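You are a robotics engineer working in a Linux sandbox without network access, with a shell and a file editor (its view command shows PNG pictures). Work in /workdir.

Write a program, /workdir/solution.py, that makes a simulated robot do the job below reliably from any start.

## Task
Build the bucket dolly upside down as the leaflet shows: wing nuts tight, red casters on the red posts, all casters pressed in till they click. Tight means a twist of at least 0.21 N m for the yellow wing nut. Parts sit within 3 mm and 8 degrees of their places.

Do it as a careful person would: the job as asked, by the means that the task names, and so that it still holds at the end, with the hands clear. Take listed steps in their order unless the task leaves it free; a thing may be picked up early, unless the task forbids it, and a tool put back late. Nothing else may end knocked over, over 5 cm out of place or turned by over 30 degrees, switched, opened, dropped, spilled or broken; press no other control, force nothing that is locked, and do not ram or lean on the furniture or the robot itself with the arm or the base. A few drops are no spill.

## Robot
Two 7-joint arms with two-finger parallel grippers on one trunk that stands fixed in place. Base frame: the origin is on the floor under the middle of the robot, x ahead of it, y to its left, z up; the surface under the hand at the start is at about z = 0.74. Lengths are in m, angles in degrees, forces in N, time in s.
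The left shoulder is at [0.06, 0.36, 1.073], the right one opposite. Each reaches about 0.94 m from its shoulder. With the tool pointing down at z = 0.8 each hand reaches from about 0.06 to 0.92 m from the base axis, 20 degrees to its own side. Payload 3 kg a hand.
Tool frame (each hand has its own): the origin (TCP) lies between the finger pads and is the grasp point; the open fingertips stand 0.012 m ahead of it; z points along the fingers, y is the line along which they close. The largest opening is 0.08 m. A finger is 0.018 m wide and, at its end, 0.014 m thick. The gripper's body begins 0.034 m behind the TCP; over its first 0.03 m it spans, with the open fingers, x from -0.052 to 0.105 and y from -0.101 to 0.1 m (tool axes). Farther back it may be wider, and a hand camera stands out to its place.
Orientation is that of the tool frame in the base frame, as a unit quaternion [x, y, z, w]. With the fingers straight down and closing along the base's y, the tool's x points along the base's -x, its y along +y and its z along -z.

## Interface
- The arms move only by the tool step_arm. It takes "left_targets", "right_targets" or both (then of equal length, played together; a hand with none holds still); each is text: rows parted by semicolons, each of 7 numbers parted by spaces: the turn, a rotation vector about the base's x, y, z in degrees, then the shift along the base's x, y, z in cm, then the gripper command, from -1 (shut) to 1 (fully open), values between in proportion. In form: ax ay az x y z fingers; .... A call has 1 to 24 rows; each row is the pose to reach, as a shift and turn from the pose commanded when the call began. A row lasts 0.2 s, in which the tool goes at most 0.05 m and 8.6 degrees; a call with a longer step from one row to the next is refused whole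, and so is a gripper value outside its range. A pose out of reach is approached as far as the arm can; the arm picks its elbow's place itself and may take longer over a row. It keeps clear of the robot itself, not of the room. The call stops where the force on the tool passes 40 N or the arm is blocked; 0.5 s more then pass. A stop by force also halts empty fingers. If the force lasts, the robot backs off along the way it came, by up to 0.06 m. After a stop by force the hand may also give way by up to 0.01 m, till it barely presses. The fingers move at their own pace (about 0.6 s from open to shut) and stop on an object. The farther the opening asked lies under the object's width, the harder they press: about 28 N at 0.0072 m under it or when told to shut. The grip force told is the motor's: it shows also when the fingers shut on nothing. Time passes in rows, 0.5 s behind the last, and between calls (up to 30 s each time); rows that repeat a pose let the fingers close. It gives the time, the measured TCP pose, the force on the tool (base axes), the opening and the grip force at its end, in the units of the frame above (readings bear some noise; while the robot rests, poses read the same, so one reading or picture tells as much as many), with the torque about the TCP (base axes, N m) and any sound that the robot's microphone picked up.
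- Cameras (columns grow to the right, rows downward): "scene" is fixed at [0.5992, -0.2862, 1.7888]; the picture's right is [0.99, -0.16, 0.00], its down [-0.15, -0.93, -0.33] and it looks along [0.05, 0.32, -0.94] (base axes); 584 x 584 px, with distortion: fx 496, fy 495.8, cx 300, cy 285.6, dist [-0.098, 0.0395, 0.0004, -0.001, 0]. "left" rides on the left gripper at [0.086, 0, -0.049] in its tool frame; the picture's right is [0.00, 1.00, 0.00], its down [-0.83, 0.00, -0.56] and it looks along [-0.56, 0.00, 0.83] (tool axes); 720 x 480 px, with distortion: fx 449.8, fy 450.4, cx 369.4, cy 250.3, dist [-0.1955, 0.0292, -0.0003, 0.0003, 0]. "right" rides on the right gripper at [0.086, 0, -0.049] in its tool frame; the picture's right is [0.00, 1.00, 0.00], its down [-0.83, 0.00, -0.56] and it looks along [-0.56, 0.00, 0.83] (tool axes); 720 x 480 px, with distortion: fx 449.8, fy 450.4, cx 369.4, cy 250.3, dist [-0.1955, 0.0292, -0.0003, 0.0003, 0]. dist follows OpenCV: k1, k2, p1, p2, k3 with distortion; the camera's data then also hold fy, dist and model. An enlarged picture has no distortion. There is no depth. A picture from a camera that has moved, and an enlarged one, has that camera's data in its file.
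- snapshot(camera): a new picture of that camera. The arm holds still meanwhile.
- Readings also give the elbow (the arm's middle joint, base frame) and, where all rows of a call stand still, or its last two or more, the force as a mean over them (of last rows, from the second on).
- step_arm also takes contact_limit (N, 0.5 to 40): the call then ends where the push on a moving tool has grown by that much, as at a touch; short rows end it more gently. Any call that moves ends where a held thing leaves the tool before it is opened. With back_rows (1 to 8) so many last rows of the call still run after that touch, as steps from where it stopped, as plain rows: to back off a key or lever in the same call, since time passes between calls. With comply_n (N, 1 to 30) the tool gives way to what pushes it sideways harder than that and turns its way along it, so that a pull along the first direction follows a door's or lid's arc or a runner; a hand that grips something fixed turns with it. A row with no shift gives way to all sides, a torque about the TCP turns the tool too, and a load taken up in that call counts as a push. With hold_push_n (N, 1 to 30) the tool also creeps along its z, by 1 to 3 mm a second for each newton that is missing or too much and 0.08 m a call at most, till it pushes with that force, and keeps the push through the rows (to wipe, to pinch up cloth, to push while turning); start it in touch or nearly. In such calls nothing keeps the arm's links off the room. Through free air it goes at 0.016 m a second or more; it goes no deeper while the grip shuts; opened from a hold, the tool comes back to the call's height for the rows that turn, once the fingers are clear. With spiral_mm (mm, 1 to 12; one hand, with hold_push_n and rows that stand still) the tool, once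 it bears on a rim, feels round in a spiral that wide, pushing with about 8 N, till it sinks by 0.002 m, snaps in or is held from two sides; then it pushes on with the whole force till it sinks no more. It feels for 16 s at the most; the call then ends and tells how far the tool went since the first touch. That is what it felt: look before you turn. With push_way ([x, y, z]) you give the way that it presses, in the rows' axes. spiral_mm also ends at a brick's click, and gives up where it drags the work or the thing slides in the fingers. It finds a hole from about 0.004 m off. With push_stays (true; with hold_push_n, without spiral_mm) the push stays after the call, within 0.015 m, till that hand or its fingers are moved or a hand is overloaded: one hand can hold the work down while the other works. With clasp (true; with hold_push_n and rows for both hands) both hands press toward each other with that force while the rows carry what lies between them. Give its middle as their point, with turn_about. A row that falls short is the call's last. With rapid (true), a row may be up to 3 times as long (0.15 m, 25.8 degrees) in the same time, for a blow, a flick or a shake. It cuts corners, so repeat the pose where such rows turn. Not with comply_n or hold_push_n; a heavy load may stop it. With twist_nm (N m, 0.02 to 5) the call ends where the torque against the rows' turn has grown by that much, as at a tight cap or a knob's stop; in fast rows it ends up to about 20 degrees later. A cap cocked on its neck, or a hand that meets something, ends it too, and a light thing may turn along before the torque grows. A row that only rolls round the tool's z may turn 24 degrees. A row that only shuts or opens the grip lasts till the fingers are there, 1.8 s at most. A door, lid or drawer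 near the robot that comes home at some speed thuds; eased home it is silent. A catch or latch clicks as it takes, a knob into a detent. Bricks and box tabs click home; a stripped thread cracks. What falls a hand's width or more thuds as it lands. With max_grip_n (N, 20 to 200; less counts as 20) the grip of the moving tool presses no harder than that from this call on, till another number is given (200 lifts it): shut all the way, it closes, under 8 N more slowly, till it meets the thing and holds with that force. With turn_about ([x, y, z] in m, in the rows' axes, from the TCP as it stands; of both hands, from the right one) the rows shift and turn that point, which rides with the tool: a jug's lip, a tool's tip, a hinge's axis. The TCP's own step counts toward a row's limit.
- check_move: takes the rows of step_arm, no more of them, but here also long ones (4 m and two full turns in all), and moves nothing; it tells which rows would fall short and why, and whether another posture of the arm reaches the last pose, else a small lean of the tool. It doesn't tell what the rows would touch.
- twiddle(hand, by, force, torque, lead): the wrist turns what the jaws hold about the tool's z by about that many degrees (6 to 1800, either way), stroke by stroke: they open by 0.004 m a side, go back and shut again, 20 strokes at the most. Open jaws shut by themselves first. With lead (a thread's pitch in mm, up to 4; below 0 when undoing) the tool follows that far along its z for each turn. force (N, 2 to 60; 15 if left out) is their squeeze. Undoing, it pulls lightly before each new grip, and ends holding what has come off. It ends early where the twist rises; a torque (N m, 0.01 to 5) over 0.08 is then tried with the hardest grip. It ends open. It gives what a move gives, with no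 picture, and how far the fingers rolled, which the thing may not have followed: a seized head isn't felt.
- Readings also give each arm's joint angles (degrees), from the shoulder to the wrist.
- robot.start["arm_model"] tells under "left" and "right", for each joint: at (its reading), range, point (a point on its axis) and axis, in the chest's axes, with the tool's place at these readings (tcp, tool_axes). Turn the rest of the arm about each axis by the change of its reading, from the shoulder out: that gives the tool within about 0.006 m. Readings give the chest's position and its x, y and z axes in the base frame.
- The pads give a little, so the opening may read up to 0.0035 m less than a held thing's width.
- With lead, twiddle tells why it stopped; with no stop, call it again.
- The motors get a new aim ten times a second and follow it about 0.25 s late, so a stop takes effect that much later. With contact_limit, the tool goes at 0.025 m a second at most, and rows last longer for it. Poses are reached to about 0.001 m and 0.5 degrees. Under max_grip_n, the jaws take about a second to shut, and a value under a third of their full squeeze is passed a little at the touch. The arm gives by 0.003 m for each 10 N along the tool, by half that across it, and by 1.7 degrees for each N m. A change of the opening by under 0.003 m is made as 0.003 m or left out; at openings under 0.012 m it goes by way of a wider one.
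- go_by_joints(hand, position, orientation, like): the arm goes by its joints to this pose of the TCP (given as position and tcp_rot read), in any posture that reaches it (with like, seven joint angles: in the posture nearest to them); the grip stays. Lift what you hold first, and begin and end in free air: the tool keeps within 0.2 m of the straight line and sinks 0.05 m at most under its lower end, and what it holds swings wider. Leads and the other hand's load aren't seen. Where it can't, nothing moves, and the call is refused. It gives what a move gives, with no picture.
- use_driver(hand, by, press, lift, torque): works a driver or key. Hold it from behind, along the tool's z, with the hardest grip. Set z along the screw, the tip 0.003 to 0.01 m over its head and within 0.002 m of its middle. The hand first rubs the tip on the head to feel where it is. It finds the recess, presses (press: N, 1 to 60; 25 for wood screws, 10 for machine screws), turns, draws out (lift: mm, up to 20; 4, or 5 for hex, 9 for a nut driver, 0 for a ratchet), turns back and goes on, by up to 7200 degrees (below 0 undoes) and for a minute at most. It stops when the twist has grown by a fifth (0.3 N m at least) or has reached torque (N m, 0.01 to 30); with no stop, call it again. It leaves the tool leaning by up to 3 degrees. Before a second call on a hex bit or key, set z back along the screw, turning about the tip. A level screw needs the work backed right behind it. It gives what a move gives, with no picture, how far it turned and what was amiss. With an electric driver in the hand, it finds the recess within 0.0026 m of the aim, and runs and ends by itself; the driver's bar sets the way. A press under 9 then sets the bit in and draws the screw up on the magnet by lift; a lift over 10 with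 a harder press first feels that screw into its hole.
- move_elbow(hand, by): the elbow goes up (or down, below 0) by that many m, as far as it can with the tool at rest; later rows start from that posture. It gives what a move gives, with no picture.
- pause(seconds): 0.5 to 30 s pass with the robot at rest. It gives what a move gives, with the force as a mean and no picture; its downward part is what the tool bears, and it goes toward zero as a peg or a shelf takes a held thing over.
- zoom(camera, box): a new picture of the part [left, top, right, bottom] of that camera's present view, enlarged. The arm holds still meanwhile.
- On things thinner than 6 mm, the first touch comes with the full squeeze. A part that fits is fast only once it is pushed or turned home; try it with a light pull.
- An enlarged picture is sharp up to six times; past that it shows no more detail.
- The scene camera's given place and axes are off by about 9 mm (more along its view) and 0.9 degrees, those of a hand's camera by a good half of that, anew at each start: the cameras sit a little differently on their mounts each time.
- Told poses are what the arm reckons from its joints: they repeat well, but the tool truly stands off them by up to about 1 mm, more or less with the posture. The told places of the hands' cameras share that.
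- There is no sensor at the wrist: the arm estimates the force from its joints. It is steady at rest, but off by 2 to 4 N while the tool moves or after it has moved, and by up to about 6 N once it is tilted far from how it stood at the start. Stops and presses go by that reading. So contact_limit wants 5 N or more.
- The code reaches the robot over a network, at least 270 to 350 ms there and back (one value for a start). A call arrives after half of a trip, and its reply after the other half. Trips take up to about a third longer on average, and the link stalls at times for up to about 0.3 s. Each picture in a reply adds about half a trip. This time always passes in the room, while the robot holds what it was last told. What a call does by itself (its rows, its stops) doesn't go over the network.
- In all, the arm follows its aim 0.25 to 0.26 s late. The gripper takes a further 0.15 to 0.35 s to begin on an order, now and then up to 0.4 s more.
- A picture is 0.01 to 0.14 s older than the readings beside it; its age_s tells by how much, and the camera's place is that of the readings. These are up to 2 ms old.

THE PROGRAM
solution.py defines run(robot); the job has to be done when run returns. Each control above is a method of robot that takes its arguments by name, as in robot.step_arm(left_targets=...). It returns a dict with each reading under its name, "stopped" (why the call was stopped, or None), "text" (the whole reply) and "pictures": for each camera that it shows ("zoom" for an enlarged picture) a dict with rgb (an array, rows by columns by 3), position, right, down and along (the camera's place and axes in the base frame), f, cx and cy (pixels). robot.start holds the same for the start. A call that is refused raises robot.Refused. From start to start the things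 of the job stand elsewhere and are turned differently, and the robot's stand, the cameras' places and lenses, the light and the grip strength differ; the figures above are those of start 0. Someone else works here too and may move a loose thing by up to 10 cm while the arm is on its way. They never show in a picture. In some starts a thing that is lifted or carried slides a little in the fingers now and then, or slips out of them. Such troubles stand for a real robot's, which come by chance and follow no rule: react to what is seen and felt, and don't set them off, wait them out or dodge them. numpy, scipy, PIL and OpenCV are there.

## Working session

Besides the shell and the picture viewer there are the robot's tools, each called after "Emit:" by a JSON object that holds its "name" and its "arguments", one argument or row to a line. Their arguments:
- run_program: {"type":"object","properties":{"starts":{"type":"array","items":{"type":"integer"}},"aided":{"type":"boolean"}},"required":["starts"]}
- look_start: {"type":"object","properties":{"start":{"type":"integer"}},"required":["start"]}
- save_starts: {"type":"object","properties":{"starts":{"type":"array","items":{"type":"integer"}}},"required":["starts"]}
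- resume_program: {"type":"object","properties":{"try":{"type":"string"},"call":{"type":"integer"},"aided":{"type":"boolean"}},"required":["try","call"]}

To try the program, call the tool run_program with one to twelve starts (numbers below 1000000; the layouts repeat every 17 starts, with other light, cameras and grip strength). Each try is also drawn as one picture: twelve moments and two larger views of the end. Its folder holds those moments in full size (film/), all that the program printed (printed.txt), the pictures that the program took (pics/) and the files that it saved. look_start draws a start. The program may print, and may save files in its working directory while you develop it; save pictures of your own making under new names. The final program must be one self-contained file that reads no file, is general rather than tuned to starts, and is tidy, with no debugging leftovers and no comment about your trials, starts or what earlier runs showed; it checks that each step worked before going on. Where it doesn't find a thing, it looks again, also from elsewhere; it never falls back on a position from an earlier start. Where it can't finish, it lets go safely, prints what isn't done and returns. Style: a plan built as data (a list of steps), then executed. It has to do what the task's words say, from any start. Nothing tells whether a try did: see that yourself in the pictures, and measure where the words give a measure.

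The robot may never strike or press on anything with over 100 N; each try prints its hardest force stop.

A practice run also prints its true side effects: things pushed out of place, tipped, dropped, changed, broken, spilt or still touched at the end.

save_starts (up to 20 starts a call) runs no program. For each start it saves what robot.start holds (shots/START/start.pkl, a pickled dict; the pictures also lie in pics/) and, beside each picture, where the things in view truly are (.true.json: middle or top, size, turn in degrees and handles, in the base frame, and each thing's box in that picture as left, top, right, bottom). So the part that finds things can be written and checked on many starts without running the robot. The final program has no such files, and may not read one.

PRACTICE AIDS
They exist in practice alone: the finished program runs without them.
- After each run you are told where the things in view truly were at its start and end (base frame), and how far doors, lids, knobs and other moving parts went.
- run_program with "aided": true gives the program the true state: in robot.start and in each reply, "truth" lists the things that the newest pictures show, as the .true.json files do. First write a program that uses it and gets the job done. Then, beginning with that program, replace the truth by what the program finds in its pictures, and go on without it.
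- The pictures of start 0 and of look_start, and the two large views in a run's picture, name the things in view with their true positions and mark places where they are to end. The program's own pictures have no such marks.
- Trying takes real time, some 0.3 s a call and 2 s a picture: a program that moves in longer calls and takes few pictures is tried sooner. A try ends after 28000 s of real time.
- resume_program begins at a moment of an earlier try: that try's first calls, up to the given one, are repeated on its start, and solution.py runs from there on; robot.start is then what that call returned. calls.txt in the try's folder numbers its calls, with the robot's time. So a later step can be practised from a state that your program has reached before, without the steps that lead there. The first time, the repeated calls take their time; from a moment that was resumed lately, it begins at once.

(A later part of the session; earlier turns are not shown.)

```bash
cd /workdir; cat src/h_*.py
```

```text
# ---------------------------------------------------------------- what is on the table

WORK_MIDDLE = np.array([0.75, 0.0, TABLE])
ON_TABLE = [(np.eye(3), 360)]
SEEN, SURE = 0.42, 0.62
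TINTS = {"base": (-0.32, 0.47), "socket tray": (-0.02, -0.01)}

Scan = namedtuple("Scan", "view centre span hand")


class Thing:
    def __init__(self, kind, at):
        self.kind, self.shape, self.at = kind, SHAPES[kind], at
        self.misses = 0

    @property
    def core(self):
        return apply(self.at, self.shape.core)

    def floor_under(self, point):
        """The height of this thing's core solid if the point lies over it, else of the table."""
        solid = self.shape.solids[0]
        local = np.r_[apply(inverse(self.at), point)[:2], self.shape.core[2]]
        return TABLE + solid.rings[..., 2].max() * np.all(solid.normals @ local < solid.offsets)

    def balance(self, view, trust):
        """Lets a thing of known tint teach the camera its colour cast."""
        if self.kind in TINTS:
            view.balance(apply(self.at, sight_of(self.shape, self.at, view).face), TINTS[self.kind], trust)

    def stamp(self, heights):
        """Raises a map of heights to this thing's top."""
        for solid in self.shape.solids:
            corners = apply(self.at, solid.rings.reshape(-1, 3))
            (x0, y0), (x1, y1) = ROOM.cells(corners.min(axis=0)), ROOM.cells(corners.max(axis=0))
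            cells = np.dstack(np.mgrid[x0:x1 + 1, y0:y1 + 1]) * ROOM.step + ROOM.low
            normals = solid.normals @ self.at[:3, :3].T
            rise = np.where(np.abs(normals[:, 2]) < 1e-6, 1e-6, normals[:, 2])
            z = (solid.offsets + normals @ self.at[:3, 3] - cells @ normals[:, :2].T) / rise
            top, bottom = z[..., rise > 0].min(axis=2), z[..., rise < 0].max(axis=2)
            patch = heights[x0:x1 + 1, y0:y1 + 1]
            np.maximum(patch, np.where(top > bottom, top, 0), out=patch)

    def outline(self, view):
        """The cells of the table that the thing covers in the picture."""
        mask = np.zeros(ROOM.size, np.uint8)
        for solid in self.shape.solids:
            x, y = ROOM.cells(on_plane(apply(self.at, solid.rings.reshape(-1, 3)), view.eye, TABLE))
            cv2.fillConvexPoly(mask, cv2.convexHull(np.int32(np.c_[y, x])), 1)
        return mask


class Seated(Thing):
    """A part that goes where the base goes."""

    def __init__(self, kind, at, base):
        self.base = base
        super().__init__(kind, at)

    @property
    def at(self):
        return self.base.at @ self.on_base

    @at.setter
    def at(self, at):
        self.on_base = inverse(self.base.at) @ at


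def distance_inside(mask):
    return cv2.distanceTransform(np.uint8(mask), cv2.DIST_L2, 5) * ROOM.step


def slid_to(at, point, eye, height):
    """The pose moved along the line of sight till that point of it has the height."""
    return shift(*(on_plane(point, eye, height) - point)) @ at


def doubt_of(at):
    return spread((1, 1, 15), (6, 6, 0.7)) if tilt(at) < 6 else spread(12, (8, 8, 5))


def find_base(view, centre, span, like=np.eye(4)):
    """The base's pose in a picture, told apart from its turned likenesses by the red posts, else by a former pose."""
    shape, anywhere = SHAPES["base"], np.ones(ROOM.size, np.uint8)
    view.blockers = []
    found = [fit(shape, at, [view], (10, 8, 6, 4, 3, 3), UPRIGHT)
             for at in candidates(view, shape, ON_TABLE, TABLE, centre, span, anywhere, anywhere, 3)]
    at = max(found, key=lambda p: likeness(shape, p, view), default=None)
    if at is None or likeness(shape, at, view) < 0.3:
        return None
    rim = np.array([15 * MM * toward(angle) + height * Z for angle in ANY_TURN for height in (0.045, 0.055, POST_TOP)])

    def evidence(turned):
        pixels = view.pixels(np.vstack([apply(turned @ post, rim) for post, colour in zip(POSTS, POST_COLOURS) if colour == "red"]))
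        red = nearest(view.colours, pixels)[:, COLOURS.index("red")]
        return np.mean((red - 0.15) * view.inside(pixels)) - turn_between(turned, like) / 3600

    return max((at @ spin(Z, 72 * k) for k in range(5)), key=evidence)


def share_in_sight(thing, view):
    """How much of the thing lies in the picture with no blocker before it."""
    points = apply(thing.at, sight_of(thing.shape, thing.at, view).face)
    ahead = (points - view.eye) @ view.place[:3, 2] > 0.03
    return float(np.mean(ahead & view.inside(view.pixels(points)) & view.shows(points)))


def overlap(a, b):
    return any(np.mean(one.shape.depth(apply(inverse(one.at) @ other.at, evenly(other.shape.points, 80))) > -MM) > 0.2
               or length(one.core - other.core) < 0.012 for one, other in ((a, b), (b, a)))


class World:
    def __init__(self):
        self.base = None
        self.trays, self.loose, self.phantoms = [], [], []
        self.built = {}
        self.table = self.bulky = self.ground = None

    def parts(self):
        return self.loose + list(self.built.values())

    def things(self):
        return [self.base] + self.trays + self.parts()

    def missing(self, kind):
        return KINDS[kind].count - sum(part.kind == kind for part in self.parts())

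    def open_seats(self, kind):
        return [seat for seat in SEATS if seat.kind == kind and seat not in self.built
                and (seat not in BENEATH or BENEATH[seat] in self.built)]

    def forget(self, part):
        if part in self.loose:
            self.loose.remove(part)
        for seat in [seat for seat, seated in self.built.items() if seated is part]:
            del self.built[seat]

    def floor_at(self, point):
        return max(thing.floor_under(point) for thing in [self.base] + self.trays)

    def heights(self, without=()):
        """The height of everything but the given things, cell by cell."""
        heights = self.ground.copy()
        for thing in self.things():
            if thing not in without:
                thing.stamp(heights)
        return heights

    def holders(self):
        """The cups and fitted sockets that take a caster's stem, with the thing that each is on."""
        cups = [(seat, tray) for tray in self.trays if tray.kind == "caster tray" for seat in CUP_SEATS]
        return cups + [(seat, self.base) for seat in self.open_seats("red caster") + self.open_seats("grey caster")]

    def block_view(self, view, point, radius, hand=()):
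        """Tells the view what may hide a thing of that radius at the point; the thing itself doesn't."""
        view.blockers = list(hand)
        for thing in self.things():
            away = thing.core - point
            aside = length(np.cross(away, unit(view.eye - point)))
            if length(away) > 3 * MM and aside < radius + 1.3 * thing.shape.radius:
                view.blockers.append((thing.shape, thing.at))

    def map_table(self, view):
        """Finds the table top by the colour round the base; tells which of its cells show something else."""
        points = ROOM.points(TABLE)
        pixels = view.pixels(points)
        tint = sample(view.tint, pixels)
        away = np.linalg.norm(points - self.base.at[:3, 3], axis=2)
        ring = tint[(away > 0.13) & (away < 0.2) & (nearest(view.colours, pixels).max(axis=2) < 0.5)]
        bare = (np.abs(tint - np.median(ring, axis=0)) < (0.1, 0.12)).all(axis=2) & view.inside(pixels)
        bare = cv2.morphologyEx(np.uint8(bare), cv2.MORPH_OPEN, ROOM.disc(6 * MM))
        labels = ndimage.label(bare | (cv2.dilate(self.base.outline(view), ROOM.disc(0.02)) & (away < 0.125)))[0]
        sizes = np.bincount(labels.ravel()) * ROOM.step ** 2
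        near = np.unique(labels[(away < 0.3) & (labels > 0)])
        top = np.isin(labels, near[sizes[near] > 0.01])
        self.table = np.zeros(ROOM.size, np.uint8)
        cv2.fillConvexPoly(self.table, cv2.convexHull(cv2.findNonZero(np.uint8(top))), 1)
        return self.table & ~bare & 1

    def map_ground(self, view, covered):
        """Gives a height to the bulky things that aren't of the kit, and to all that lies beyond the table."""
        for thing in self.things():
            covered = covered & ~cv2.dilate(thing.outline(view), ROOM.disc(8 * MM)) & 1
        bulky = cv2.dilate(cv2.morphologyEx(covered, cv2.MORPH_OPEN, ROOM.disc(0.035)), ROOM.disc(0.03)) & covered
        paper = nearest(view.colours, view.pixels(ROOM.points(TABLE)))[..., COLOURS.index("white")]
        labels, count = ndimage.label(bulky)
        tops = np.r_[0, np.where(ndimage.mean(paper, labels, range(1, count + 1)) > 0.25, 0.35, 0.07)]
        near_side = np.maximum.accumulate(self.table[::-1], axis=0)[::-1]
        beyond = np.clip(1.6 * (distance_inside(1 - near_side) - 0.05), 0, 0.2)
        self.bulky = bulky
        self.ground = np.float32(TABLE + beyond + np.minimum(0.01 + 3 * distance_inside(bulky), tops[labels]))

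    def settle_tray(self, tray, view, reaches):
        """Fits the tray whichever way round suits the picture; tells how well."""
        starts = [tray.at @ shift(*5 * MM * way) for way in (0 * X, X, -X, Y, -Y)] + [tray.at @ spin(Z, 180)]
        options = [fit(tray.shape, at, [view], reaches, spread((0.02, 0.02, 3), (8, 8, 0.3))) for at in starts]
        qualities = [match_quality(tray.shape, at, view, 1.0) - 0.015 * (k > 0) for k, at in enumerate(options)]
        if max(qualities) > 0.3:
            tray.at = options[int(np.argmax(qualities))]
        return max(qualities)

    def find_trays(self, view):
        self.trays = []
        inner = distance_inside(self.table) > 0.03
        for kind in ("socket tray", "caster tray"):
            view.blockers = []
            trays = [Thing(kind, at) for at in candidates(view, SHAPES[kind], [(np.eye(3), 180)], TABLE, WORK_MIDDLE, 0.6,
                                                          inner, self.table, 2)]
            qualities = [self.settle_tray(tray, view, (6, 4, 3, 3)) for tray in trays]
            if max(qualities, default=0) > 0.3:
                self.trays.append(trays[int(np.argmax(qualities))])
                self.trays[-1].balance(view, 1.0)

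    def map_room(self, view):
        """Maps the table, the trays and what else stands there; tells which cells of the table are covered."""
        covered = self.map_table(view)
        self.find_trays(view)
        self.map_ground(view, covered)
        return covered

    def settle(self, kind, at, view, hand=()):
        """A part's rough pose, set on what bears it and fitted to the picture; and how well it fits."""
        shape = SHAPES[kind]
        core = apply(at, shape.core)
        if tilt(at) < 6 and kind.endswith("caster"):
            stands = [anchor.at @ seat.at @ shift(z=seat.rests_at) for seat, anchor in self.holders()]
            options = [(slid_to(at, at[:3, 3], view.eye, stand[2, 3]), stand) for stand in stands]
            at = next((p for p, stand in options if length(p[:3, 3] - stand[:3, 3]) < 0.012), at)
        else:
            above = core[2] - apply(at, shape.corners)[:, 2].min()
            at = slid_to(at, core, view.eye, self.floor_at(core) + above)
        self.block_view(view, apply(at, shape.core), shape.radius, hand)
        view.blockers = [(s, p) for s, p in view.blockers if s is not shape or length(apply(p, s.core) - core) > 0.012]
        at = fit(shape, at, [view], COARSE, doubt_of(at))
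        return likeness(shape, at, view), at

    def sightings(self, kind, scan, wanted, rests):
        """What may be parts of a kind that aren't known yet, each with how well it fits the picture."""
        shape = SHAPES[kind]
        free = cv2.erode(self.table, ROOM.disc(4 * MM)) & ~cv2.erode(self.bulky, ROOM.disc(0.03)) & 1
        for part in self.parts():
            free &= ~cv2.erode(part.outline(scan.view), ROOM.disc(2 * MM))
        rough = candidates(scan.view, shape, rests, scan.centre[2], scan.centre, scan.span, free, self.table,
                           3 + wanted * (2 if len(rests) == 1 else 5))
        return [(quality, Thing(kind, at)) for quality, at in (self.settle(kind, at, scan.view, scan.hand) for at in rough)]

    def distinct(self, sightings, least):
        """The best sightings that overlap neither each other nor a known part; those once disproved count for less."""
        def credit(sighting):
            return sighting[0] - 0.2 * sum(length(sighting[1].core - ghost.core) < 0.01 and ghost.kind == sighting[1].kind
                                           for ghost in self.phantoms)
        chosen = []
        for sighting in sorted(sightings, key=credit, reverse=True):
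            if credit(sighting) > least and not any(overlap(sighting[1], other) for other in self.parts() + chosen):
                chosen.append(sighting[1])
        return chosen

    def seek(self, kind, scans, wanted, found=(), enough=SURE):
        """Adds up to so many parts of a kind from the scans, trying their usual ways to lie before the rare ones."""
        found = list(found)
        for (rests, doubt), scan in itertools.product(((KINDS[kind].rests, 0), (KINDS[kind].tumbled, 0.08)), scans):
            if len(self.distinct(found, enough)) < wanted:
                found += [(quality - doubt, part) for quality, part in self.sightings(kind, scan, wanted, rests)]
        added = self.distinct(found, SEEN)[:wanted]
        self.loose += added
        return added

    def look_in_seat(self, seat, view, hand=()):
        """Notes a part in an open seat if the picture shows one there, whichever way it is turned."""
        shape, home = SHAPES[seat.kind], self.base.at @ seat.at
        self.block_view(view, apply(home, shape.core), shape.radius, hand)
        starts = [home @ shift(z=height) @ spin(Z, angle) for angle in seat.turns for height in {0, seat.rests_at}]
        starts = sorted(starts, key=lambda at: -match_quality(shape, at, view, 1.5))[:3]
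        quality, at = max(((likeness(shape, at, view), at) for at in
                           (fit(shape, at, [view], COARSE[3:], spread((1, 1, 15), 1)) for at in starts)), key=lambda pair: pair[0])
        if quality > SEEN and self.sits(seat, at):
            self.built[seat] = Seated(seat.kind, at, self.base)

    def refit(self, thing, view, hand=()):
        """Fits a known thing anew to a close picture; tells how well it shows there."""
        self.block_view(view, thing.core, thing.shape.radius, hand)
        if thing in self.trays:
            quality = self.settle_tray(thing, view, (4, 3, 2, 1.5))
            thing.balance(view, 0.5 * (quality > SEEN))
            return quality
        doubt = spread((0.02, 0.02, 2), (5, 5, 1)) if thing is self.base else doubt_of(thing.at)
        attempts = [(0, FINE, doubt, 0), (0, COARSE, doubt, 0)] + [(0, COARSE, spread(12, 8), 0.06)] * (thing is not self.base)
        attempts += [(angle, COARSE, doubt, 0.03) for angle in ((-1.5, 1.5, -3.5, 3.5) if thing is self.base else (-20, 20, -40, 40))]
        quality, best = 0.0, thing.at
        for k, (angle, reaches, doubt, handicap) in enumerate(attempts):
            if k < 2 or quality < 0.76:
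                at = fit(thing.shape, pose(turn(Z, angle) @ thing.at[:3, :3], thing.at[:3, 3]), [view], reaches, doubt)
                quality, best = max((quality, best), (likeness(thing.shape, at, view) - handicap, at), key=lambda pair: pair[0])
        if quality > SEEN:
            thing.at = best
        return quality

    def pin_base(self, seat, view, hand):
        """Shifts the base to where the socket under a caster's seat shows in a close picture; tells whether it shows."""
        if seat not in CASTER_SEATS:
            return False
        shape, home = SHAPES["socket"], self.base.at @ BENEATH[seat].at
        self.block_view(view, apply(home, shape.core), shape.radius, hand)
        at = fit(shape, home, [view], COARSE, spread(0.02, (3, 3, 1)))
        if likeness(shape, at, view) < SURE:
            return False
        self.base.at = shift(*(at - home)[:3, 3]) @ self.base.at
        return True

    def in_sight(self, thing, view, hand=()):
        self.block_view(view, thing.core, thing.shape.radius, hand)
        return share_in_sight(thing, view)

    def review(self, view, hand):
        """Fits anew all that a close picture shows well; tells how well each fits."""
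        view.blockers = list(hand)
        shown = [thing for thing in [self.base] + self.trays + self.loose
                 if share_in_sight(thing, view) > (0.7 if thing in self.loose else 0.1 if thing is self.base else 0.3)]
        return {thing: self.refit(thing, view, hand) for thing in shown}

    def sits(self, seat, at):
        """Whether a part at this pose is in the seat, pressed or screwed home or not yet."""
        local = inverse(self.base.at @ seat.at) @ at
        askew = min(abs(wrapped(heading(local[:3, 0]) - angle)) for angle in seat.turns) if seat in BRACE_SEATS else 0
        return (length(local[:2, 3]) < 3.2 * MM and -2 * MM < local[2, 3] < seat.rests_at + 2.2 * MM
                and tilt(local) < (15 if seat in NUT_SEATS else 6) and askew < 5)
```

```bash
cd /workdir; cat src/i_*.py
```

```text
# ---------------------------------------------------------------- choosing grasps, places and ways

def box_points(xs, ys, zs):
    return np.array(list(itertools.product(xs, ys, zs)), float) * MM


def carried(tools, points):
    """Points given in the tool's frame, for each of many tool poses."""
    return points @ tools[:, :3, :3].transpose(0, 2, 1) + tools[:, None, :3, 3]


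def ramp(value, fine, bad):
    return np.clip((value - fine) / (bad - fine), 0, 1)


STAND_OFF, HOVER, FINGER_SLACK = 70 * MM, 18 * MM, 4.5 * MM
BODY = np.vstack([box_points((-22, 0, 22), range(-102, 103, 12), [-34]), box_points((-52, -40), (-18, -6, 6, 18), (-44, -56)),
                  box_points((72, 85, 98, 112), (-17, -6, 6, 17), [-40])])
UPPER_BODY = np.vstack([box_points((-28, 28), range(-96, 97, 24), (-66, -100)), box_points([-48], (-12, 12), (-70, -90)),
                        box_points((52, 80, 105), (-12, 12), [-75]), box_points((-38, 0, 38), (-38, 0, 38), (-125, -160)),
                        box_points((-20, 20), (75, 100), [-130])])
BALL = 56 * MM * np.vstack([sphere_points(44)[19:], -Z])
ELBOW_SWIVELS = np.radians((-45, 0, 45))
ONE_FINGER = np.vstack([box_points((-9, -3, 3, 9), (0.5, 6, 12, 18.5), [12])]
                       + [box_points((-9, 0, 9), (0.5, 10, thick), [z]) for z, thick in ((0, 20), (-12, 25), (-24, 31))])
FINGERS = np.vstack([ONE_FINGER, ONE_FINGER * (1, -1, 1)])
RELAY_COST, MAKESHIFT_COST, DEAD_END, GOOD_ENOUGH = 3.0, 11.0, 40.0, 8.0

Pick = namedtuple("Pick", "cost arm thing tool opening width within firm", defaults=[None, None, True])


class Place(namedtuple("Place", "cost target tool")):
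    """A target, with the tool's pose for the held part to end there."""

    @property
    def hover(self):
        return shift(z=self.target.seat.mouth + HOVER) @ self.tool


@dataclass
class Target:
    """Where a part may go: its pose on the thing that bears the seat, or in the room."""
    seat: Seat
    anchor: Thing
    within: np.ndarray

    @property
    def at(self):
        return self.within if self.anchor is None else self.anchor.at @ self.within


@dataclass
class Load:
    """A part in a hand, with its pose in the tool's frame."""
    arm: Arm
    kind: str
    within: np.ndarray
    width: float
    firm: bool = True
    fumbles: int = 0


@functools.cache
def firm_grasps(kind):
    """The kind's grasps in which the fingers meet only the faces meant; those that hide a caster's stem cost more."""
    shape, kept = SHAPES[kind], []
    for grasp in KINDS[kind].grasps:
        u, v, w = apply(inverse(grasp.at), shape.points).T
        if np.abs(v[(np.abs(u) < 11 * MM) & (w < 13.5 * MM)]).max() < grasp.width / 2 + MM:
            eye = (grasp.at @ CAMERA_IN_TOOL)[:3, 3]
            blind = kind.endswith("caster") and shape.hides(np.array([6 * MM * unit(eye * (1, 1, 0)) - 0.02 * Z]), eye).any()
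            kept.append(grasp._replace(cost=grasp.cost + 0.8 * blind))
    return kept


class Relief:
    """The height of everything, widened by three margins."""

    def __init__(self, heights):
        self.tight, self.wide, self.broad = (cv2.dilate(heights, ROOM.disc(radius * MM)) for radius in (2, 6, 14))

    @staticmethod
    def above(heights, points):
        return (points[..., 2] - heights[ROOM.cells(points)]).min(axis=-1)

    def finger_room(self, tools, widths):
        """The room under the fingers, a little wider open than the widths, with the least and with a good margin."""
        points = carried(tools, FINGERS + np.sign(FINGERS) * Y * np.reshape(widths, (-1, 1, 1)) / 2)
        return self.above(self.tight, points), self.above(self.wide, points)

    def body_room(self, arm, tools):
        """The room under the gripper's body, its camera and the links of the wrist, wherever the elbow may stand."""
        links = [tools[:, :3, 3] - WRIST_TO_TOOL * tools[:, :3, 2]]
        for wrist, forearm, hinge, *_ in (arm.posture(tools, swivel) for swivel in ELBOW_SWIVELS):
            links += [wrist, wrist + 0.076 * hinge, wrist + 0.06 * hinge - 0.13 * forearm]
        balls = (np.stack(links, axis=1)[:, :, None] + BALL).reshape(len(tools), len(links) * len(BALL), 3)
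        return np.min([self.above(self.wide, carried(tools, BODY)), self.above(self.broad, carried(tools, UPPER_BODY)),
                       self.above(self.broad, balls) - 3 * MM], axis=0)


class Planner:
    def __init__(self, world, arms):
        self.world, self.arms = world, arms
        self.failures, self.latest, self.outlooks = [], None, {}

    def strain(self, arm, relief, tools, widths, spare=0):
        """What it costs to work at these tool poses: infinite where the arm doesn't reach or the hand doesn't fit."""
        shape = tools.shape[:-2]
        tools, widths = tools.reshape(-1, 4, 4), np.broadcast_to(widths, shape).ravel()
        cost = np.full(len(tools), np.inf)
        lean = np.degrees(np.arccos(np.clip(-tools[:, 2, 2], -1, 1)))
        usable = np.flatnonzero((lean < 62) & (np.linalg.norm(tools[:, :2, 3] - arm.shoulder[:2], axis=1) < 0.95))
        for index in np.array_split(usable, 1 + len(usable) // 8000):
            index = index[arm.reaches(tools[index], spare)]
            index = index[arm.reaches(tools[index] @ shift(z=-STAND_OFF), spare) & arm.reaches(shift(z=0.045) @ tools[index], spare)]
            tight, wide = relief.finger_room(tools[index], widths[index])
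            index, tight, wide = (values[tight > MM] for values in (index, tight, wide))
            body = np.minimum(relief.body_room(arm, tools[index]), relief.body_room(arm, tools[index] @ shift(z=-STAND_OFF)))
            posture = arm.posture(tools[index])
            cost[index] = (np.where(body > 2 * MM, ramp(body, 15 * MM, 2 * MM), np.inf) + (lean[index] / 30) ** 2
                           + 1.5 * ramp(wide, 0, -8 * MM) + 0.7 * ramp(tight, 3.5 * MM, MM)
                           + ramp(posture.slack, 15 * MM, 3 * MM) + ramp(posture.slack, 3 * MM, 0) + ramp(posture.bend, 22, 10)
                           + ramp(np.abs(posture.twist), 125, TWIST_RANGE) + np.abs(posture.twist) / 400)
        for failed_arm, failed in self.failures:
            alike = np.sum(tools[:, :3, :3] * failed[:3, :3], axis=(1, 2)) > 2.85
            cost += 2.5 * (failed_arm is arm) * alike * (np.linalg.norm(tools[:, :3, 3] - failed[:3, 3], axis=1) < 0.025)
        return cost.reshape(shape)

    @staticmethod
    def way_cost(arm, tools):
        """A small cost for getting to these poses, so that a choice once made is kept."""
        far = np.linalg.norm(tools[..., :3, 3] - arm.pose[:3, 3], axis=-1)
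        turned = np.sum(tools[..., :3, :3] * arm.pose[:3, :3], axis=(-2, -1))
        return 0.6 * ramp(far, 0.1, 0.6) + 0.6 * ramp(turned, 2.99, 2.93) + 0.6 * ramp(far, 0.075, 0.1)

    def free_spots(self, relief):
        """Flat places on the table, the roomiest first; none near the base while it may yet be moved."""
        world = self.world
        low = cv2.erode(relief.tight, ROOM.disc(0.012))
        flat = (relief.broad - low < 1.5 * MM) & (distance_inside(world.table) > 0.04) & (world.bulky == 0)
        points = ROOM.points(TABLE)[::5, ::5].reshape(-1, 3)
        points = points[flat[ROOM.cells(points)] & (np.linalg.norm(points - world.base.core, axis=1) < 0.55)]
        points = points[[self.remoteness(point) < 0.81 for point in points]]
        points[:, 2] = [world.floor_at(point) for point in points]
        cells = ROOM.cells(points)
        room = distance_inside(flat)[cells].clip(0, 0.04) + distance_inside(relief.tight < TABLE + 0.02)[cells].clip(0, 0.12) / 2
        lane = 0.0 if all(seat in world.built for seat in NUT_SEATS) else 0.24
        usable = (np.abs(relief.tight[cells] - points[:, 2]) < 3 * MM) & (np.abs(points - world.base.core)[:, 1] >= lane)
        spots = []
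        for k in np.argsort(-room):
            if usable[k] and all(length(points[k] - spot) > 0.065 for spot in spots):
                spots.append(points[k])
        return spots

    def relays(self, kind, relief, rests, floor=OPEN_FLOOR):
        """Where a part may be set down on its way, to be taken anew."""
        shape, targets = SHAPES[kind], []
        outline = evenly(shape.points, 120)
        for (k, spot), rest in itertools.product(enumerate(self.free_spots(relief)), rests):
            for yaw in ANY_TURN[:1] if kind == "socket" and rest[2, 2] > 0.99 else ANY_TURN[k % 2::2]:
                at = pose(turn(Z, yaw) @ rest)
                at[:3, 3] = spot - apply(at, shape.middle) * (1, 1, 0) - apply(at, shape.corners)[:, 2].min() * Z
                if relief.wide[ROOM.cells(apply(at, outline))].max() < spot[2] + 2.5 * MM:
                    targets.append(Target(floor, None, at))
        if kind.endswith("caster"):
            targets += [Target(seat, anchor, seat.at @ spin(Z, angle))
                        for seat, anchor in self.world.holders() for angle in seat.turns
                        if seat.kind != kind and self.vacant(anchor.at @ seat.at)]
        return targets

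    @staticmethod
    def rests_for(kind, upturned):
        return KINDS[kind].set_down if upturned or kind.endswith("caster") else KINDS[kind].set_down[:1]

    def remoteness(self, point):
        return min(length((point - arm.shoulder)[:2]) for arm in self.arms)

    def vacant(self, at):
        """Whether no loose part is in or over the mouth of a seat."""
        around = at[:3, 3] + np.array([radius * MM * toward(angle) for radius in (0, 10, 20) for angle in ANY_TURN[::2]])
        return not any(thing.shape.hides(apply(inverse(thing.at), around - 2 * MM * Z), apply(inverse(thing.at), around + Z)).any()
                       for thing in self.world.loose)

    def seat_value(self, seat):
        """Far casters come first, while the hand has room."""
        return 6 * (seat in CASTER_SEATS) * (0.9 - self.remoteness(apply(self.world.base.at, seat.at[:3, 3])))

    def outlook(self, kind, rests, held=False):
        """The targets for a kind of part, the cost that remains at each, and the least cost in all for each arm and grasp."""
        key = kind, np.array(rests).tobytes(), held
        if key not in self.outlooks:
            relays = self.relays(kind, Relief(self.world.heights()), rests) if rests else []
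            relief = Relief(self.world.heights([part for part in self.world.loose if part.kind == kind and not held]))
            self.outlooks[key] = self.weigh_targets(kind, relief, relays)
        return self.outlooks[key]

    def weigh_targets(self, kind, relief, relays):
        base = self.world.base
        finals = [Target(seat, base, seat.at @ spin(Z, angle)) for seat in SEATS for angle in seat.turns
                  if seat.kind == kind and seat not in self.world.built]
        targets = finals + relays
        values = np.array([self.seat_value(final.seat) for final in finals] + [DEAD_END] * len(relays))
        if not targets:
            return targets, values, {arm: np.inf for arm in self.arms}
        tools, widths, own = self.tools_for(kind, [shift(z=t.seat.let_go_at) @ t.at for t in targets], firm_grasps(kind))
        costs = {arm: self.strain(arm, relief, tools, widths).min(axis=1) for arm in self.arms}
        extra = np.array([RELAY_COST + (t.anchor is base) for t in relays])
        for _ in range(4):
            onward = {arm: (costs[arm] + values[:, None]).min(axis=0) for arm in self.arms}
            again = np.min([(costs[arm] + own + onward[arm]).min(axis=1) for arm in self.arms], axis=0)
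            values[len(finals):] = np.minimum(again[len(finals):] + extra, DEAD_END)
        return targets, values, onward

    @staticmethod
    def tools_for(kind, poses, grasps):
        """Tool poses by pose, symmetry and grasp; and each grasp's width and own cost."""
        turns = np.array([spin(Z, angle) for angle in KINDS[kind].symmetries])
        at, widths, own = (np.array(column) for column in zip(*grasps))
        return np.array(poses)[:, None, None] @ turns[:, None] @ at, widths, own

    def buried(self, thing):
        """Whether another loose part lies over this one."""
        points = apply(thing.at, evenly(thing.shape.points, 100))
        return any(other.shape.hides(apply(inverse(other.at), points), apply(inverse(other.at), points + Z), -MM).sum() > 3
                   for other in self.world.loose if other is not thing)

    def cheapest(self, arm, thing, relief, tools, widths, costs, spare=0):
        """The best of many tool poses on a thing: its cost, and its index into the flattened poses."""
        cost = (self.strain(arm, relief, tools, widths, spare) + self.way_cost(arm, tools) + costs + 3 * thing.misses).ravel()
        return cost.min(), cost.argmin()

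    def firm_pick(self, arm, thing, relief, onward):
        tools, widths, own = self.tools_for(thing.kind, [thing.at], firm_grasps(thing.kind))
        cost, k = self.cheapest(arm, thing, relief, tools, widths, own + onward + 4 * self.buried(thing))
        tool, width = tools.reshape(-1, 4, 4)[k], widths[k % len(widths)]
        return Pick(cost, arm, thing, tool, width + 2 * FINGER_SLACK, width, inverse(tool) @ thing.at)

    @staticmethod
    @functools.cache
    def set_down_costs(kind):
        """For each makeshift grasp, how hard it is to lay the part on a bare table with it."""
        _, shut, _, widths, _ = makeshift_grasps(kind)
        costs = [np.full(len(shut), 5.0)]
        for rest in KINDS[kind].set_down:
            up = rest[2] @ shut[:, :3]
            fingers = (up[:, :3] @ FINGERS.T).min(axis=1) - np.abs(up[:, 1]) * widths / 2
            room = np.minimum(fingers, (up[:, :3] @ BODY[::2].T).min(axis=1) - 3 * MM) + up[:, 3] - (SHAPES[kind].corners @ rest[2]).min()
            costs.append(np.where(room > 0, (np.degrees(np.arccos(np.clip(-up[:, 2], -1, 1))) / 30) ** 2, np.inf))
        return np.min(costs, axis=0)

    def makeshift_pick(self, arm, thing, relief, onward):
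        tools, shut, extents, widths, own = makeshift_grasps(thing.kind)
        extents, own = np.maximum(extents - 3 * MM, 4 * MM), own + self.set_down_costs(thing.kind)
        cost, k = self.cheapest(arm, thing, relief, thing.at @ tools, extents, own + onward + 4 * self.buried(thing), -2)
        return Pick(cost + MAKESHIFT_COST, arm, thing, thing.at @ tools[k], extents[k] + 2 * FINGER_SLACK, widths[k],
                    inverse(shut[k]), firm=False)

    def choose_pick(self, things):
        """The part, arm and grasp with which a seat is filled most easily."""
        around, kinds = {thing: Relief(self.world.heights([thing])) for thing in things}, {thing.kind for thing in things}
        for with_relays in (False, True):
            upturned = any(tilt(thing.at) > 100 for thing in things)
            onward = {kind: self.outlook(kind, self.rests_for(kind, upturned) if with_relays else [])[2] for kind in kinds}
            picks = [self.firm_pick(arm, thing, around[thing], onward[thing.kind][arm]) for thing in things for arm in self.arms]
            if min(pick.cost for pick in picks) < GOOD_ENOUGH:
                break
        if min(pick.cost for pick in picks) > MAKESHIFT_COST + 3:
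            picks += [self.makeshift_pick(arm, thing, around[thing], min(np.min(cost) for cost in onward[thing.kind].values()))
                      for thing in things for arm in self.arms]
        return self.feasible(picks, f"no grasp brings the {things[0].kind} to its seat")

    def can_pick(self, things):
        try:
            return bool(things and self.choose_pick(things))
        except Trouble:
            return False

    def best_place(self, load, relief, targets, values):
        if not targets:
            return Place(np.inf, None, None)
        tools = self.tools_for(load.kind, [t.at for t in targets], [Grasp(inverse(load.within), load.width, 0)])[0][:, :, 0]
        lifted = np.array([shift(z=t.seat.let_go_at) for t in targets])[:, None] @ tools
        cost = self.strain(load.arm, relief, lifted, load.width) + np.reshape(values, (-1, 1)) + self.way_cost(load.arm, tools)
        if not load.firm:
            cost += 12 * np.linalg.norm(tools[..., :3, 3] - load.arm.pose[:3, 3], axis=-1)
        k = np.unravel_index(cost.argmin(), cost.shape)
        return Place(cost[k], targets[k[0]], tools[k])

    def choose_place(self, load, finish):
        """Where the held part goes next (to its seat only with finish), and the tool's pose for the part to end there."""
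        world, relief = self.world, Relief(self.world.heights())
        seats = [seat for seat in world.open_seats(load.kind) if finish and self.vacant(world.base.at @ seat.at)]
        rests = self.rests_for(load.kind, angle_between(load.within[:3, 2], -Z) > 60)
        for relay_rests, limit in (([], GOOD_ENOUGH), (rests, np.inf)):
            targets, values, _ = self.outlook(load.kind, relay_rests, held=True)
            barred = [t.seat.kind == load.kind and t.seat not in seats for t in targets]
            place = self.best_place(load, relief, targets, np.where(barred, np.inf, values))
            if place.cost < limit:
                return place
        targets = self.relays(load.kind, relief, [(load.arm.pose @ load.within)[:3, :3]], LAST_RESORT)
        targets = [target for target in targets if target.anchor is None]
        places = [self.best_place(load, relief, targets, [10 * self.remoteness(t.at[:3, 3]) for t in targets])]
        return self.feasible(places, f"no place takes the {load.kind} as it is held")

    def lowest(self, load, place):
        """How far above its end the part is when it comes to rest or the fingers run out of room."""
        seat = place.target.seat
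        heights = np.arange(seat.rests_at + 0.5 * MM, seat.let_go_at, MM)
        tools = np.array([shift(z=height) @ place.tool for height in heights])
        return min(heights[Relief(self.world.heights()).finger_room(tools, load.width)[0] > MM], default=seat.let_go_at)

    def choose_handle(self, move):
        """The arm and the grasp on a post with which to draw the base along."""
        base = self.world.base
        relief = Relief(self.world.heights([base, *(self.world.built.get(seat) for seat in SOCKET_SEATS)]))
        tools, width = base.at @ np.array([grasp.at for grasp in POST_GRASPS]), POST_GRASPS[0].width
        lever = np.linalg.norm(np.cross(tools[:, :3, 3] - base.core, unit(move))[:, 2:], axis=1)
        pushing = (tools[:, :3, 3] - base.core) @ move < 0
        picks = []
        for arm in self.arms:
            costs = 20 * lever + 3 * pushing + np.where(arm.reaches(shift(*move) @ tools, 2), 0, np.inf)
            cost, k = self.cheapest(arm, base, relief, tools, width, costs)
            picks.append(Pick(cost, arm, base, tools[k], width + 3 * FINGER_SLACK, width))
        return self.feasible(picks, "no post is within reach")

    def choose_touch(self, caster):
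        """The arm and the pose at which its shut fingertips bear on top of a caster's wheel."""
        relief, top, picks = Relief(self.world.heights([caster])), apply(caster.at, WHEEL) + 0.025 * Z, []
        rotations = [turn(Z, yaw) @ turn(Y, lean) @ DOWN for yaw in ANY_TURN for lean in either_way(0, 8, 16, 24, 32, 40)]
        tools = np.array([pose(r, top - r @ (-9 * MM * np.sign(round(r[2, 0], 3)), 0, 12 * MM)) for r in rotations])
        for arm in self.arms:
            cost, k = self.cheapest(arm, caster, relief, tools, 0.0, 0.0)
            picks.append(Pick(cost, arm, caster, tools[k], 0.0))
        return self.feasible(picks, "the caster is out of reach")

    @staticmethod
    def feasible(choices, complaint):
        best = min(choices, key=lambda choice: choice.cost)
        if best.cost >= DEAD_END:
            raise Trouble(complaint)
        return best

    def turning_room(self, nut, point, opening):
        """The arm that can turn farthest with its upright tool at the point over a nut, and its lowest and highest yaw."""
        relief, ranges = Relief(self.world.heights([nut])), []
        for arm in self.arms:
            yaws = heading(point - arm.shoulder) + TWIST_MIDDLE * arm.side + np.arange(-150, 151, 10)
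            tools = np.array([pose(pointing(yaw), point) for yaw in yaws])
            labels, count = ndimage.label(np.isfinite(self.strain(arm, relief, tools, opening - 2 * FINGER_SLACK)))
            for run in (yaws[labels == k + 1] for k in range(count)):
                ranges.append((np.ptp(run) + 100 * arm.posture(tools[0]).slack - 30 * self.way_cost(arm, tools).min(), arm, run))
        if not ranges or np.ptp(max(ranges, key=lambda entry: entry[0])[2]) < 190:
            raise Trouble("no hand has room to turn the nut")
        _, arm, run = max(ranges, key=lambda entry: entry[0])
        return arm, run[0], run[-1]

    def route(self, arm, goal, width, load):
        """Rows that lead over everything to the goal, as low as may be; None if the joints allow no way."""
        relief = Relief(self.world.heights())
        for height in min(arm.pose[2, 3], goal[2, 3]) + np.arange(0, 0.31, 0.025):
            start, end = arm.raised(arm.pose, height), arm.raised(goal, height)
            for way in arm.swings(start, end):
                tools = np.array([blend(a, b, share) for a, b in zip(way, way[1:]) for share in (0, 1 / 3, 2 / 3)] + [end])
                rooms = [relief.finger_room(tools, width)[1], relief.body_room(arm, tools)]
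                if load is not None:
                    rooms.append(relief.above(relief.wide, carried(tools @ load.within, evenly(SHAPES[load.kind].points, 80))))
                if np.min(rooms) > 13 * MM:
                    up = [] if start is arm.pose else straight(arm.pose, start) + [start]
                    return up + list(way[1:]) + ([] if end is goal else [end] + straight(end, goal))
        return None

    def base_shift(self):
        """How to move the base so that its studs and posts are within easy reach, clear of all else."""
        world, base = self.world, self.world.base
        others = cv2.dilate(world.heights([base, *world.built.values()]), ROOM.disc(6 * MM))
        outline = apply(base.at, base.shape.points)
        on_table = distance_inside(world.table)

        def shortfall(move):
            def far(seats):
                points = np.array([apply(base.at, seat.at[:3, 3]) + move for seat in seats])
                return np.min([np.linalg.norm(points[:, :2] - arm.shoulder[:2], axis=1) for arm in self.arms], axis=0)
            return 10 * np.sum((far(NUT_SEATS) - 0.775).clip(0)) + np.sum((far(CASTER_SEATS) - 0.785).clip(0)) + 0.15 * length(move)

        def clear(move):
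            way = outline + np.linspace(0, 1, 16)[1:, None, None] * move
            grazed = (others[ROOM.cells(way)] > way[..., 2] + 2 * MM).sum(axis=1)
            at_first = (others[ROOM.cells(outline)] > outline[:, 2] + 2 * MM).sum()
            return grazed.max() <= at_first and on_table[ROOM.cells(base.core + move)] > 0.125

        moves = sorted(box_points(range(0, -201, -5), range(-60, 61, 10), [0]), key=shortfall)
        best = next((move for move in moves if not move.any() or clear(move)))
        return best if shortfall(best) < shortfall(np.zeros(3)) - 0.012 else None
```

```bash
cd /workdir; sed -n 1,290p src/j_*.py
```

```text
# ---------------------------------------------------------------- the steps of the job

CALIBRATION = (12, 12, 10, 8, 6, 5, 4, 4, 3, 3, 2, 2, 1.5, 1.5)
CALIBRATION_VIEWS = ((80, (0, 0)), (0, (0, -25)), (-60, (10, 10)), (-130, (0, 0)))
FAR = 0.835
PITCH, NUT_HOLD, NUT_OPENING, NUT_CLEAR = MM, 19.5 * MM, 38 * MM, 16 * MM
STILL = (np.zeros(3), np.zeros(3), 0.0)


class Job:
    def __init__(self, robot):
        self.robot = robot
        self.arms = [Arm(robot, "left"), Arm(robot, "right")]
        self.scene = Camera("scene", spread(0.02, 0.1))
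        self.world = World()
        self.planner = Planner(self.world, self.arms)
        self.load = None
        self.done = set()

    # ------------------------------------------------------------ getting about

    def travel(self, arm, goal, opening=None):
        """Takes one hand over everything to the goal, with the other arm out of the way."""
        for other in self.arms:
            if other is not arm and goal is not arm.parking:
                self.park(other)
        if arm.fell_short or arm.joints[1] < 0:
            arm.unfold()
        load = self.load if self.load and self.load.arm is arm else None
        if load is None:
            arm.opening = arm.opening if opening is None else min(opening, WIDEST)
        if self.world.ground is None:
            rows = next((way[1:] for way in arm.swings(arm.pose, goal)), None)
        else:
            rows = self.planner.route(arm, goal, load.width if load else max(arm.opening, arm.width), load)
        if rows is not None:
            arm.follow(rows)
        else:
            arm.go(arm.raised(arm.pose, TABLE + 0.26))
            arm.go_by_joints(arm.raised(goal, TABLE + 0.26))
            arm.go(goal)

    def park(self, arm):
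        if not near(arm.pose, arm.parking, 0.02, 10):
            self.travel(arm, arm.parking)
        if np.abs(arm.joints - PARKED_JOINTS).max() > 35:
            arm.go_by_joints(arm.parking, PARKED_JOINTS)

    def hand(self, arm):
        """What the hand itself hides from its camera."""
        held = self.load and self.load.arm is arm
        return arm.fingers() + ([(SHAPES[self.load.kind], arm.pose @ self.load.within)] if held else [])

    def view_from_above(self, arm, point, distance, twist=0.0, lean=(0.0, 0.0)):
        """A hand's picture of the point, or of the nearest place to it that the arm allows."""
        relief = self.world.ground is not None and Relief(self.world.heights())
        for pull in np.arange(0, 0.35, 0.02):
            aim = point + pull * arm.inward(point)
            bearing = heading(aim - arm.shoulder)
            tool = arm.facing(aim, distance, bearing + twist, turn(Z, bearing)[:2, :2] @ lean)
            if arm.reaches(tool, 4) and tool[0, 3] < 0.8 and (not relief or relief.body_room(arm, tool[None])[0] > 0.04):
                self.travel(arm, tool, WIDEST)
                return arm.look()
        raise Trouble("no place to look from")

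    # ------------------------------------------------------------ finding things

    def overview(self, _):
        """Finds the base roughly, and from it the table, the trays and what else stands about."""
        for arm in self.arms:
            self.park(arm)
        view = self.scene.take(self.robot)
        at = find_base(view, WORK_MIDDLE, 0.5)
        if at is not None:
            level = shift(z=TABLE - at[2, 3])
            self.scene.mount, at = inverse(view.told) @ level @ view.place, level @ at
            Thing("base", at).balance(view, 0.5)
        for arm in self.arms:
            if at is None:
                at = find_base(self.view_from_above(arm, WORK_MIDDLE + 0.1 * arm.side * Y, 0.42, -45 * arm.side), WORK_MIDDLE, 0.35)
        if at is None:
            raise Trouble("the base isn't in sight")
        self.world.base = Thing("base", at)
        self.world.map_room(view)
        self.done.add("the table")

    def calibrate(self, arms):
        """Learns how a hand's camera truly sits from four views of the base."""
        arm, base = arms[0], self.world.base
        arm.camera.mount = np.eye(4)
        views = [self.view_from_above(arm, base.core, 0.3, twist * arm.side, np.array(lean) * (1, arm.side))
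                 for twist, lean in CALIBRATION_VIEWS]
        found = {view: find_base(view, base.at[:3, 3], 0.06, base.at) for view in views}
        views, at = [view for view in views if found[view] is not None], None
        if len(views) > 2:
            at = reconcile(base.shape, [found[view] for view in views], views)
            at = fit(base.shape, at, views, CALIBRATION[2:], UPRIGHT, calibrate=arm.camera)
        if at is None or min(match_quality(base.shape, at, view) for view in views) < 0.35:
            self.done.discard("the table")
            raise Trouble(f"the {arm.name} camera's views of the base don't agree")
        base.at = at
        for view in views:
            base.balance(view, 0.4)
        self.done.add(arm)

    def scene_scan(self, whole, centre, radius=0.26):
        """An enlarged scene picture of a place on the table."""
        pixels = whole.pixels(centre + radius * np.array([toward(angle) for angle in ANY_TURN]))
        side = int(min(whole.size.min() - 4, np.ptp(pixels, axis=0).max()))
        low = np.clip((pixels.min(axis=0) + pixels.max(axis=0) - side) / 2, 0, whole.size - 1 - side).astype(int)
        return Scan(self.scene.take(self.robot, [*low, *(low + side)]), centre, radius + 0.01, ())

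    def calibrate_scene(self, whole, close):
        """Learns how the scene camera truly sits from the base's pose as a hand saw it."""
        base = self.world.base
        seen = find_base(whole, base.at[:3, 3], 0.05, base.at)
        if seen is None or not near(seen, base.at, 0.045, 4):
            self.done -= {"the table", self.arms[-1]}
            raise Trouble("the base isn't where the hand saw it")
        self.scene.mount = inverse(whole.told) @ base.at @ inverse(seen) @ whole.place
        fit(base.shape, base.at, [close], CALIBRATION[3:], FIXED, calibrate=self.scene)
        self.done.add(self.scene)

    def survey(self, _=None):
        """With the hands out of the way, checks all that is known and looks for the parts that aren't."""
        world, base = self.world, self.world.base
        if self.load:
            self.put(finish=False)
        for arm in self.arms:
            self.park(arm)
        whole = self.scene.take(self.robot)
        if self.scene in self.done and world.refit(base, whole) < SEEN:
            self.move_base(find_base(whole, base.at[:3, 3], 0.3, base.at))
        middle = np.array([WORK_MIDDLE[0], base.core[1], TABLE + 2 * MM])
        scans = [self.scene_scan(whole, middle + y * Y) for y in (0, 0.27, -0.27)]
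        if self.scene not in self.done:
            self.calibrate_scene(whole, scans[0].view)
        covered = world.map_room(whole)
        for thing in world.things():
            share, view = max(((world.in_sight(thing, scan.view), scan.view) for scan in scans), key=lambda pair: pair[0])
            if share > 0.5 and world.refit(thing, view) < (SEEN if thing in world.loose else 0.25):
                world.forget(thing)
        for seat in SEATS:
            if world.missing(seat.kind) and seat in world.open_seats(seat.kind):
                world.look_in_seat(seat, scans[0].view)
        for kind in KINDS:
            tray = next((tray for tray in world.trays if (tray.kind == "caster tray") == kind.endswith("caster")), base)
            world.seek(kind, sorted(scans, key=lambda scan: length(scan.centre - tray.core)), world.missing(kind))
        world.map_ground(whole, covered)
        self.done.add("the parts")
        return whole

    def move_base(self, at):
        if at is None:
            raise Trouble("the base isn't where it was")
        if not near(at, self.world.base.at, 0.02, 10):
            self.done -= {"the base's place"}
        self.world.base.at = at

    def refind_base(self, arm, span):
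        base = self.world.base
        self.move_base(find_base(self.view_from_above(arm, base.core, 0.29, -45 * arm.side), base.at[:3, 3], span, base.at))

    def hunt(self, kinds):
        """Looks for a missing part all over the table: from afar, then with the hands."""
        world = self.world
        whole = self.survey()
        spots = [np.array([x, world.base.core[1] + y, TABLE + 2 * MM])
                 for y in (0, 0.25, -0.25, 0.5, -0.5) for x in (0.64, 0.86)]
        spots = [spot for spot in spots if world.table[ROOM.cells(spot)]]

        def scans():
            yield [self.scene_scan(whole, spot, 0.17) for spot in spots]
            for spot in spots:
                arm = min(self.arms, key=lambda arm: length(spot - arm.shoulder))
                yield [Scan(self.view_from_above(arm, spot, 0.3), spot, 0.2, self.hand(arm))]

        sources = scans()
        while not any(part.kind in kinds for part in world.loose):
            batch = next(sources, None)
            if batch is None:
                world.phantoms.clear()
                raise Trouble(f"no {' or '.join(sorted(kinds))} is in sight")
            for kind in kinds:
                world.seek(kind, batch, world.missing(kind))
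        self.planner.outlooks.clear()

    def inspect(self, arm, thing):
        """Looks at a thing from close by; gives it as it is, or the part of its kind that lies about in its place."""
        world, view, hand = self.world, arm.look(), self.hand(arm)
        qualities = world.review(view, hand)
        quality = qualities[thing] if thing in qualities else world.refit(thing, view, hand)
        if thing in world.loose and quality < 0.7:
            world.forget(thing)
            found = world.seek(thing.kind, [Scan(view, np.r_[thing.core[:2], world.floor_at(thing.core)], 0.11, hand)], 1,
                               [(quality + 0.03, thing)], 0.7)
            if not found:
                world.phantoms.append(thing)
            elif found[0] is not thing:
                self.planner.outlooks.clear()
                found[0].misses, thing, quality = thing.misses, found[0], float(length(found[0].core - thing.core) < 0.025)
        if quality < (SEEN if thing in world.loose else 0.33) or thing not in world.things():
            raise Trouble(f"the {thing.kind} isn't where it was")
        return thing

    def close_in(self, choose):
        """Goes to where a pick begins, looks, and chooses anew till the choice holds; then goes in."""
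        seen = None
        for _ in range(6):
            pick = choose()
            arm, stand_off = pick.arm, pick.tool @ shift(z=-STAND_OFF)
            self.planner.latest = arm, pick.tool
            if seen == (arm, pick.thing) and near(arm.pose, stand_off, 0.045, 35):
                arm.opening = min(pick.opening, WIDEST)
                arm.follow(straight(arm.pose, stand_off) + [stand_off] + straight(stand_off, pick.tool @ shift(z=-0.032), 0.02))
                return pick
            self.travel(arm, stand_off, pick.opening)
            seen = arm, self.inspect(arm, pick.thing)
        raise Trouble("the looks don't settle on a grasp")

    def grasp(self, pick):
        arm = pick.arm
        if arm.feel(pick.tool) > 3 * MM:
            pick.thing.misses += 0.3
            raise Trouble(f"the fingers met something on their way to the {pick.thing.kind}")
        arm.grip(0)
        if not max(pick.width - 5.5 * MM, 1.5 * MM) < arm.width < pick.width + 3.5 * MM:
            pick.thing.misses += 0.3
            raise Trouble(f"the {pick.thing.kind} isn't in the fingers as meant")

    @staticmethod
    def let_go(arm, width):
        arm.grip(max(width + 2 * FINGER_SLACK, 13 * MM))
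        back = arm.pose @ shift(z=-STAND_OFF)
        arm.follow(straight(arm.pose, arm.pose @ shift(z=-0.024), 0.012) + straight(arm.pose @ shift(z=-0.024), back, 0.025))

    # ------------------------------------------------------------ moving things

    def draw_near(self, _):
        """Draws the base toward the robot by a post, so that the hands reach all its seats."""
        world, move = self.world, self.planner.base_shift()
        if move is not None:
            pick = self.close_in(lambda: self.planner.choose_handle(move))
            arm, move = pick.arm, self.planner.base_shift()
            if move is not None:
                self.grasp(pick)
                start = arm.pose
                arm.feel(shift(*move) @ arm.pose, 16)
                world.base.at = arm.pose @ inverse(start) @ world.base.at
                self.let_go(arm, pick.opening - 2 * FINGER_SLACK)
            self.refind_base(arm, 0.06)
        self.done.add("the base's place")

    def fetch(self, wanted):
        def choose():
            parts = [part for part in self.world.loose if wanted(part)]
            if not parts:
                raise Trouble("the part is no longer there")
            return self.planner.choose_pick(parts)

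        pick = self.close_in(choose)
        self.grasp(pick)
        self.world.forget(pick.thing)
        self.load = Load(pick.arm, pick.thing.kind, pick.within, pick.arm.width + MM, pick.firm)
        pick.arm.go(shift(z=0.036) @ pick.arm.pose, 0.009)

    def settle_load(self, view):
        """Finds how the part truly lies in the fingers; it may have slid or turned."""
        load, arm = self.load, self.load.arm
        if arm.width < 1.5 * MM:
            raise Trouble(f"the {load.kind} slipped out")
        shape, expected = SHAPES[load.kind], arm.pose @ load.within
        self.world.block_view(view, apply(expected, shape.core), shape.radius, arm.fingers())
        at = fit_held(shape, expected, arm.pose, view)
        if likeness(shape, at, view) > SEEN:
            load.within = inverse(arm.pose) @ at
        load.width = arm.width + MM

    def hover_over_place(self, finish):
        """Carries the part over its place, and looks at both till they agree with the plan."""
        world, load, arm = self.world, self.load, self.load.arm
        place = self.planner.choose_place(load, finish)
        for _ in range(5):
            target, turned = place.target, inverse(place.target.at) @ place.tool @ load.within
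            self.planner.latest = arm, place.tool
            self.travel(arm, place.hover)
            view = arm.look()
            self.settle_load(view)
            quality = world.review(view, self.hand(arm)).get(world.base, 0)
```

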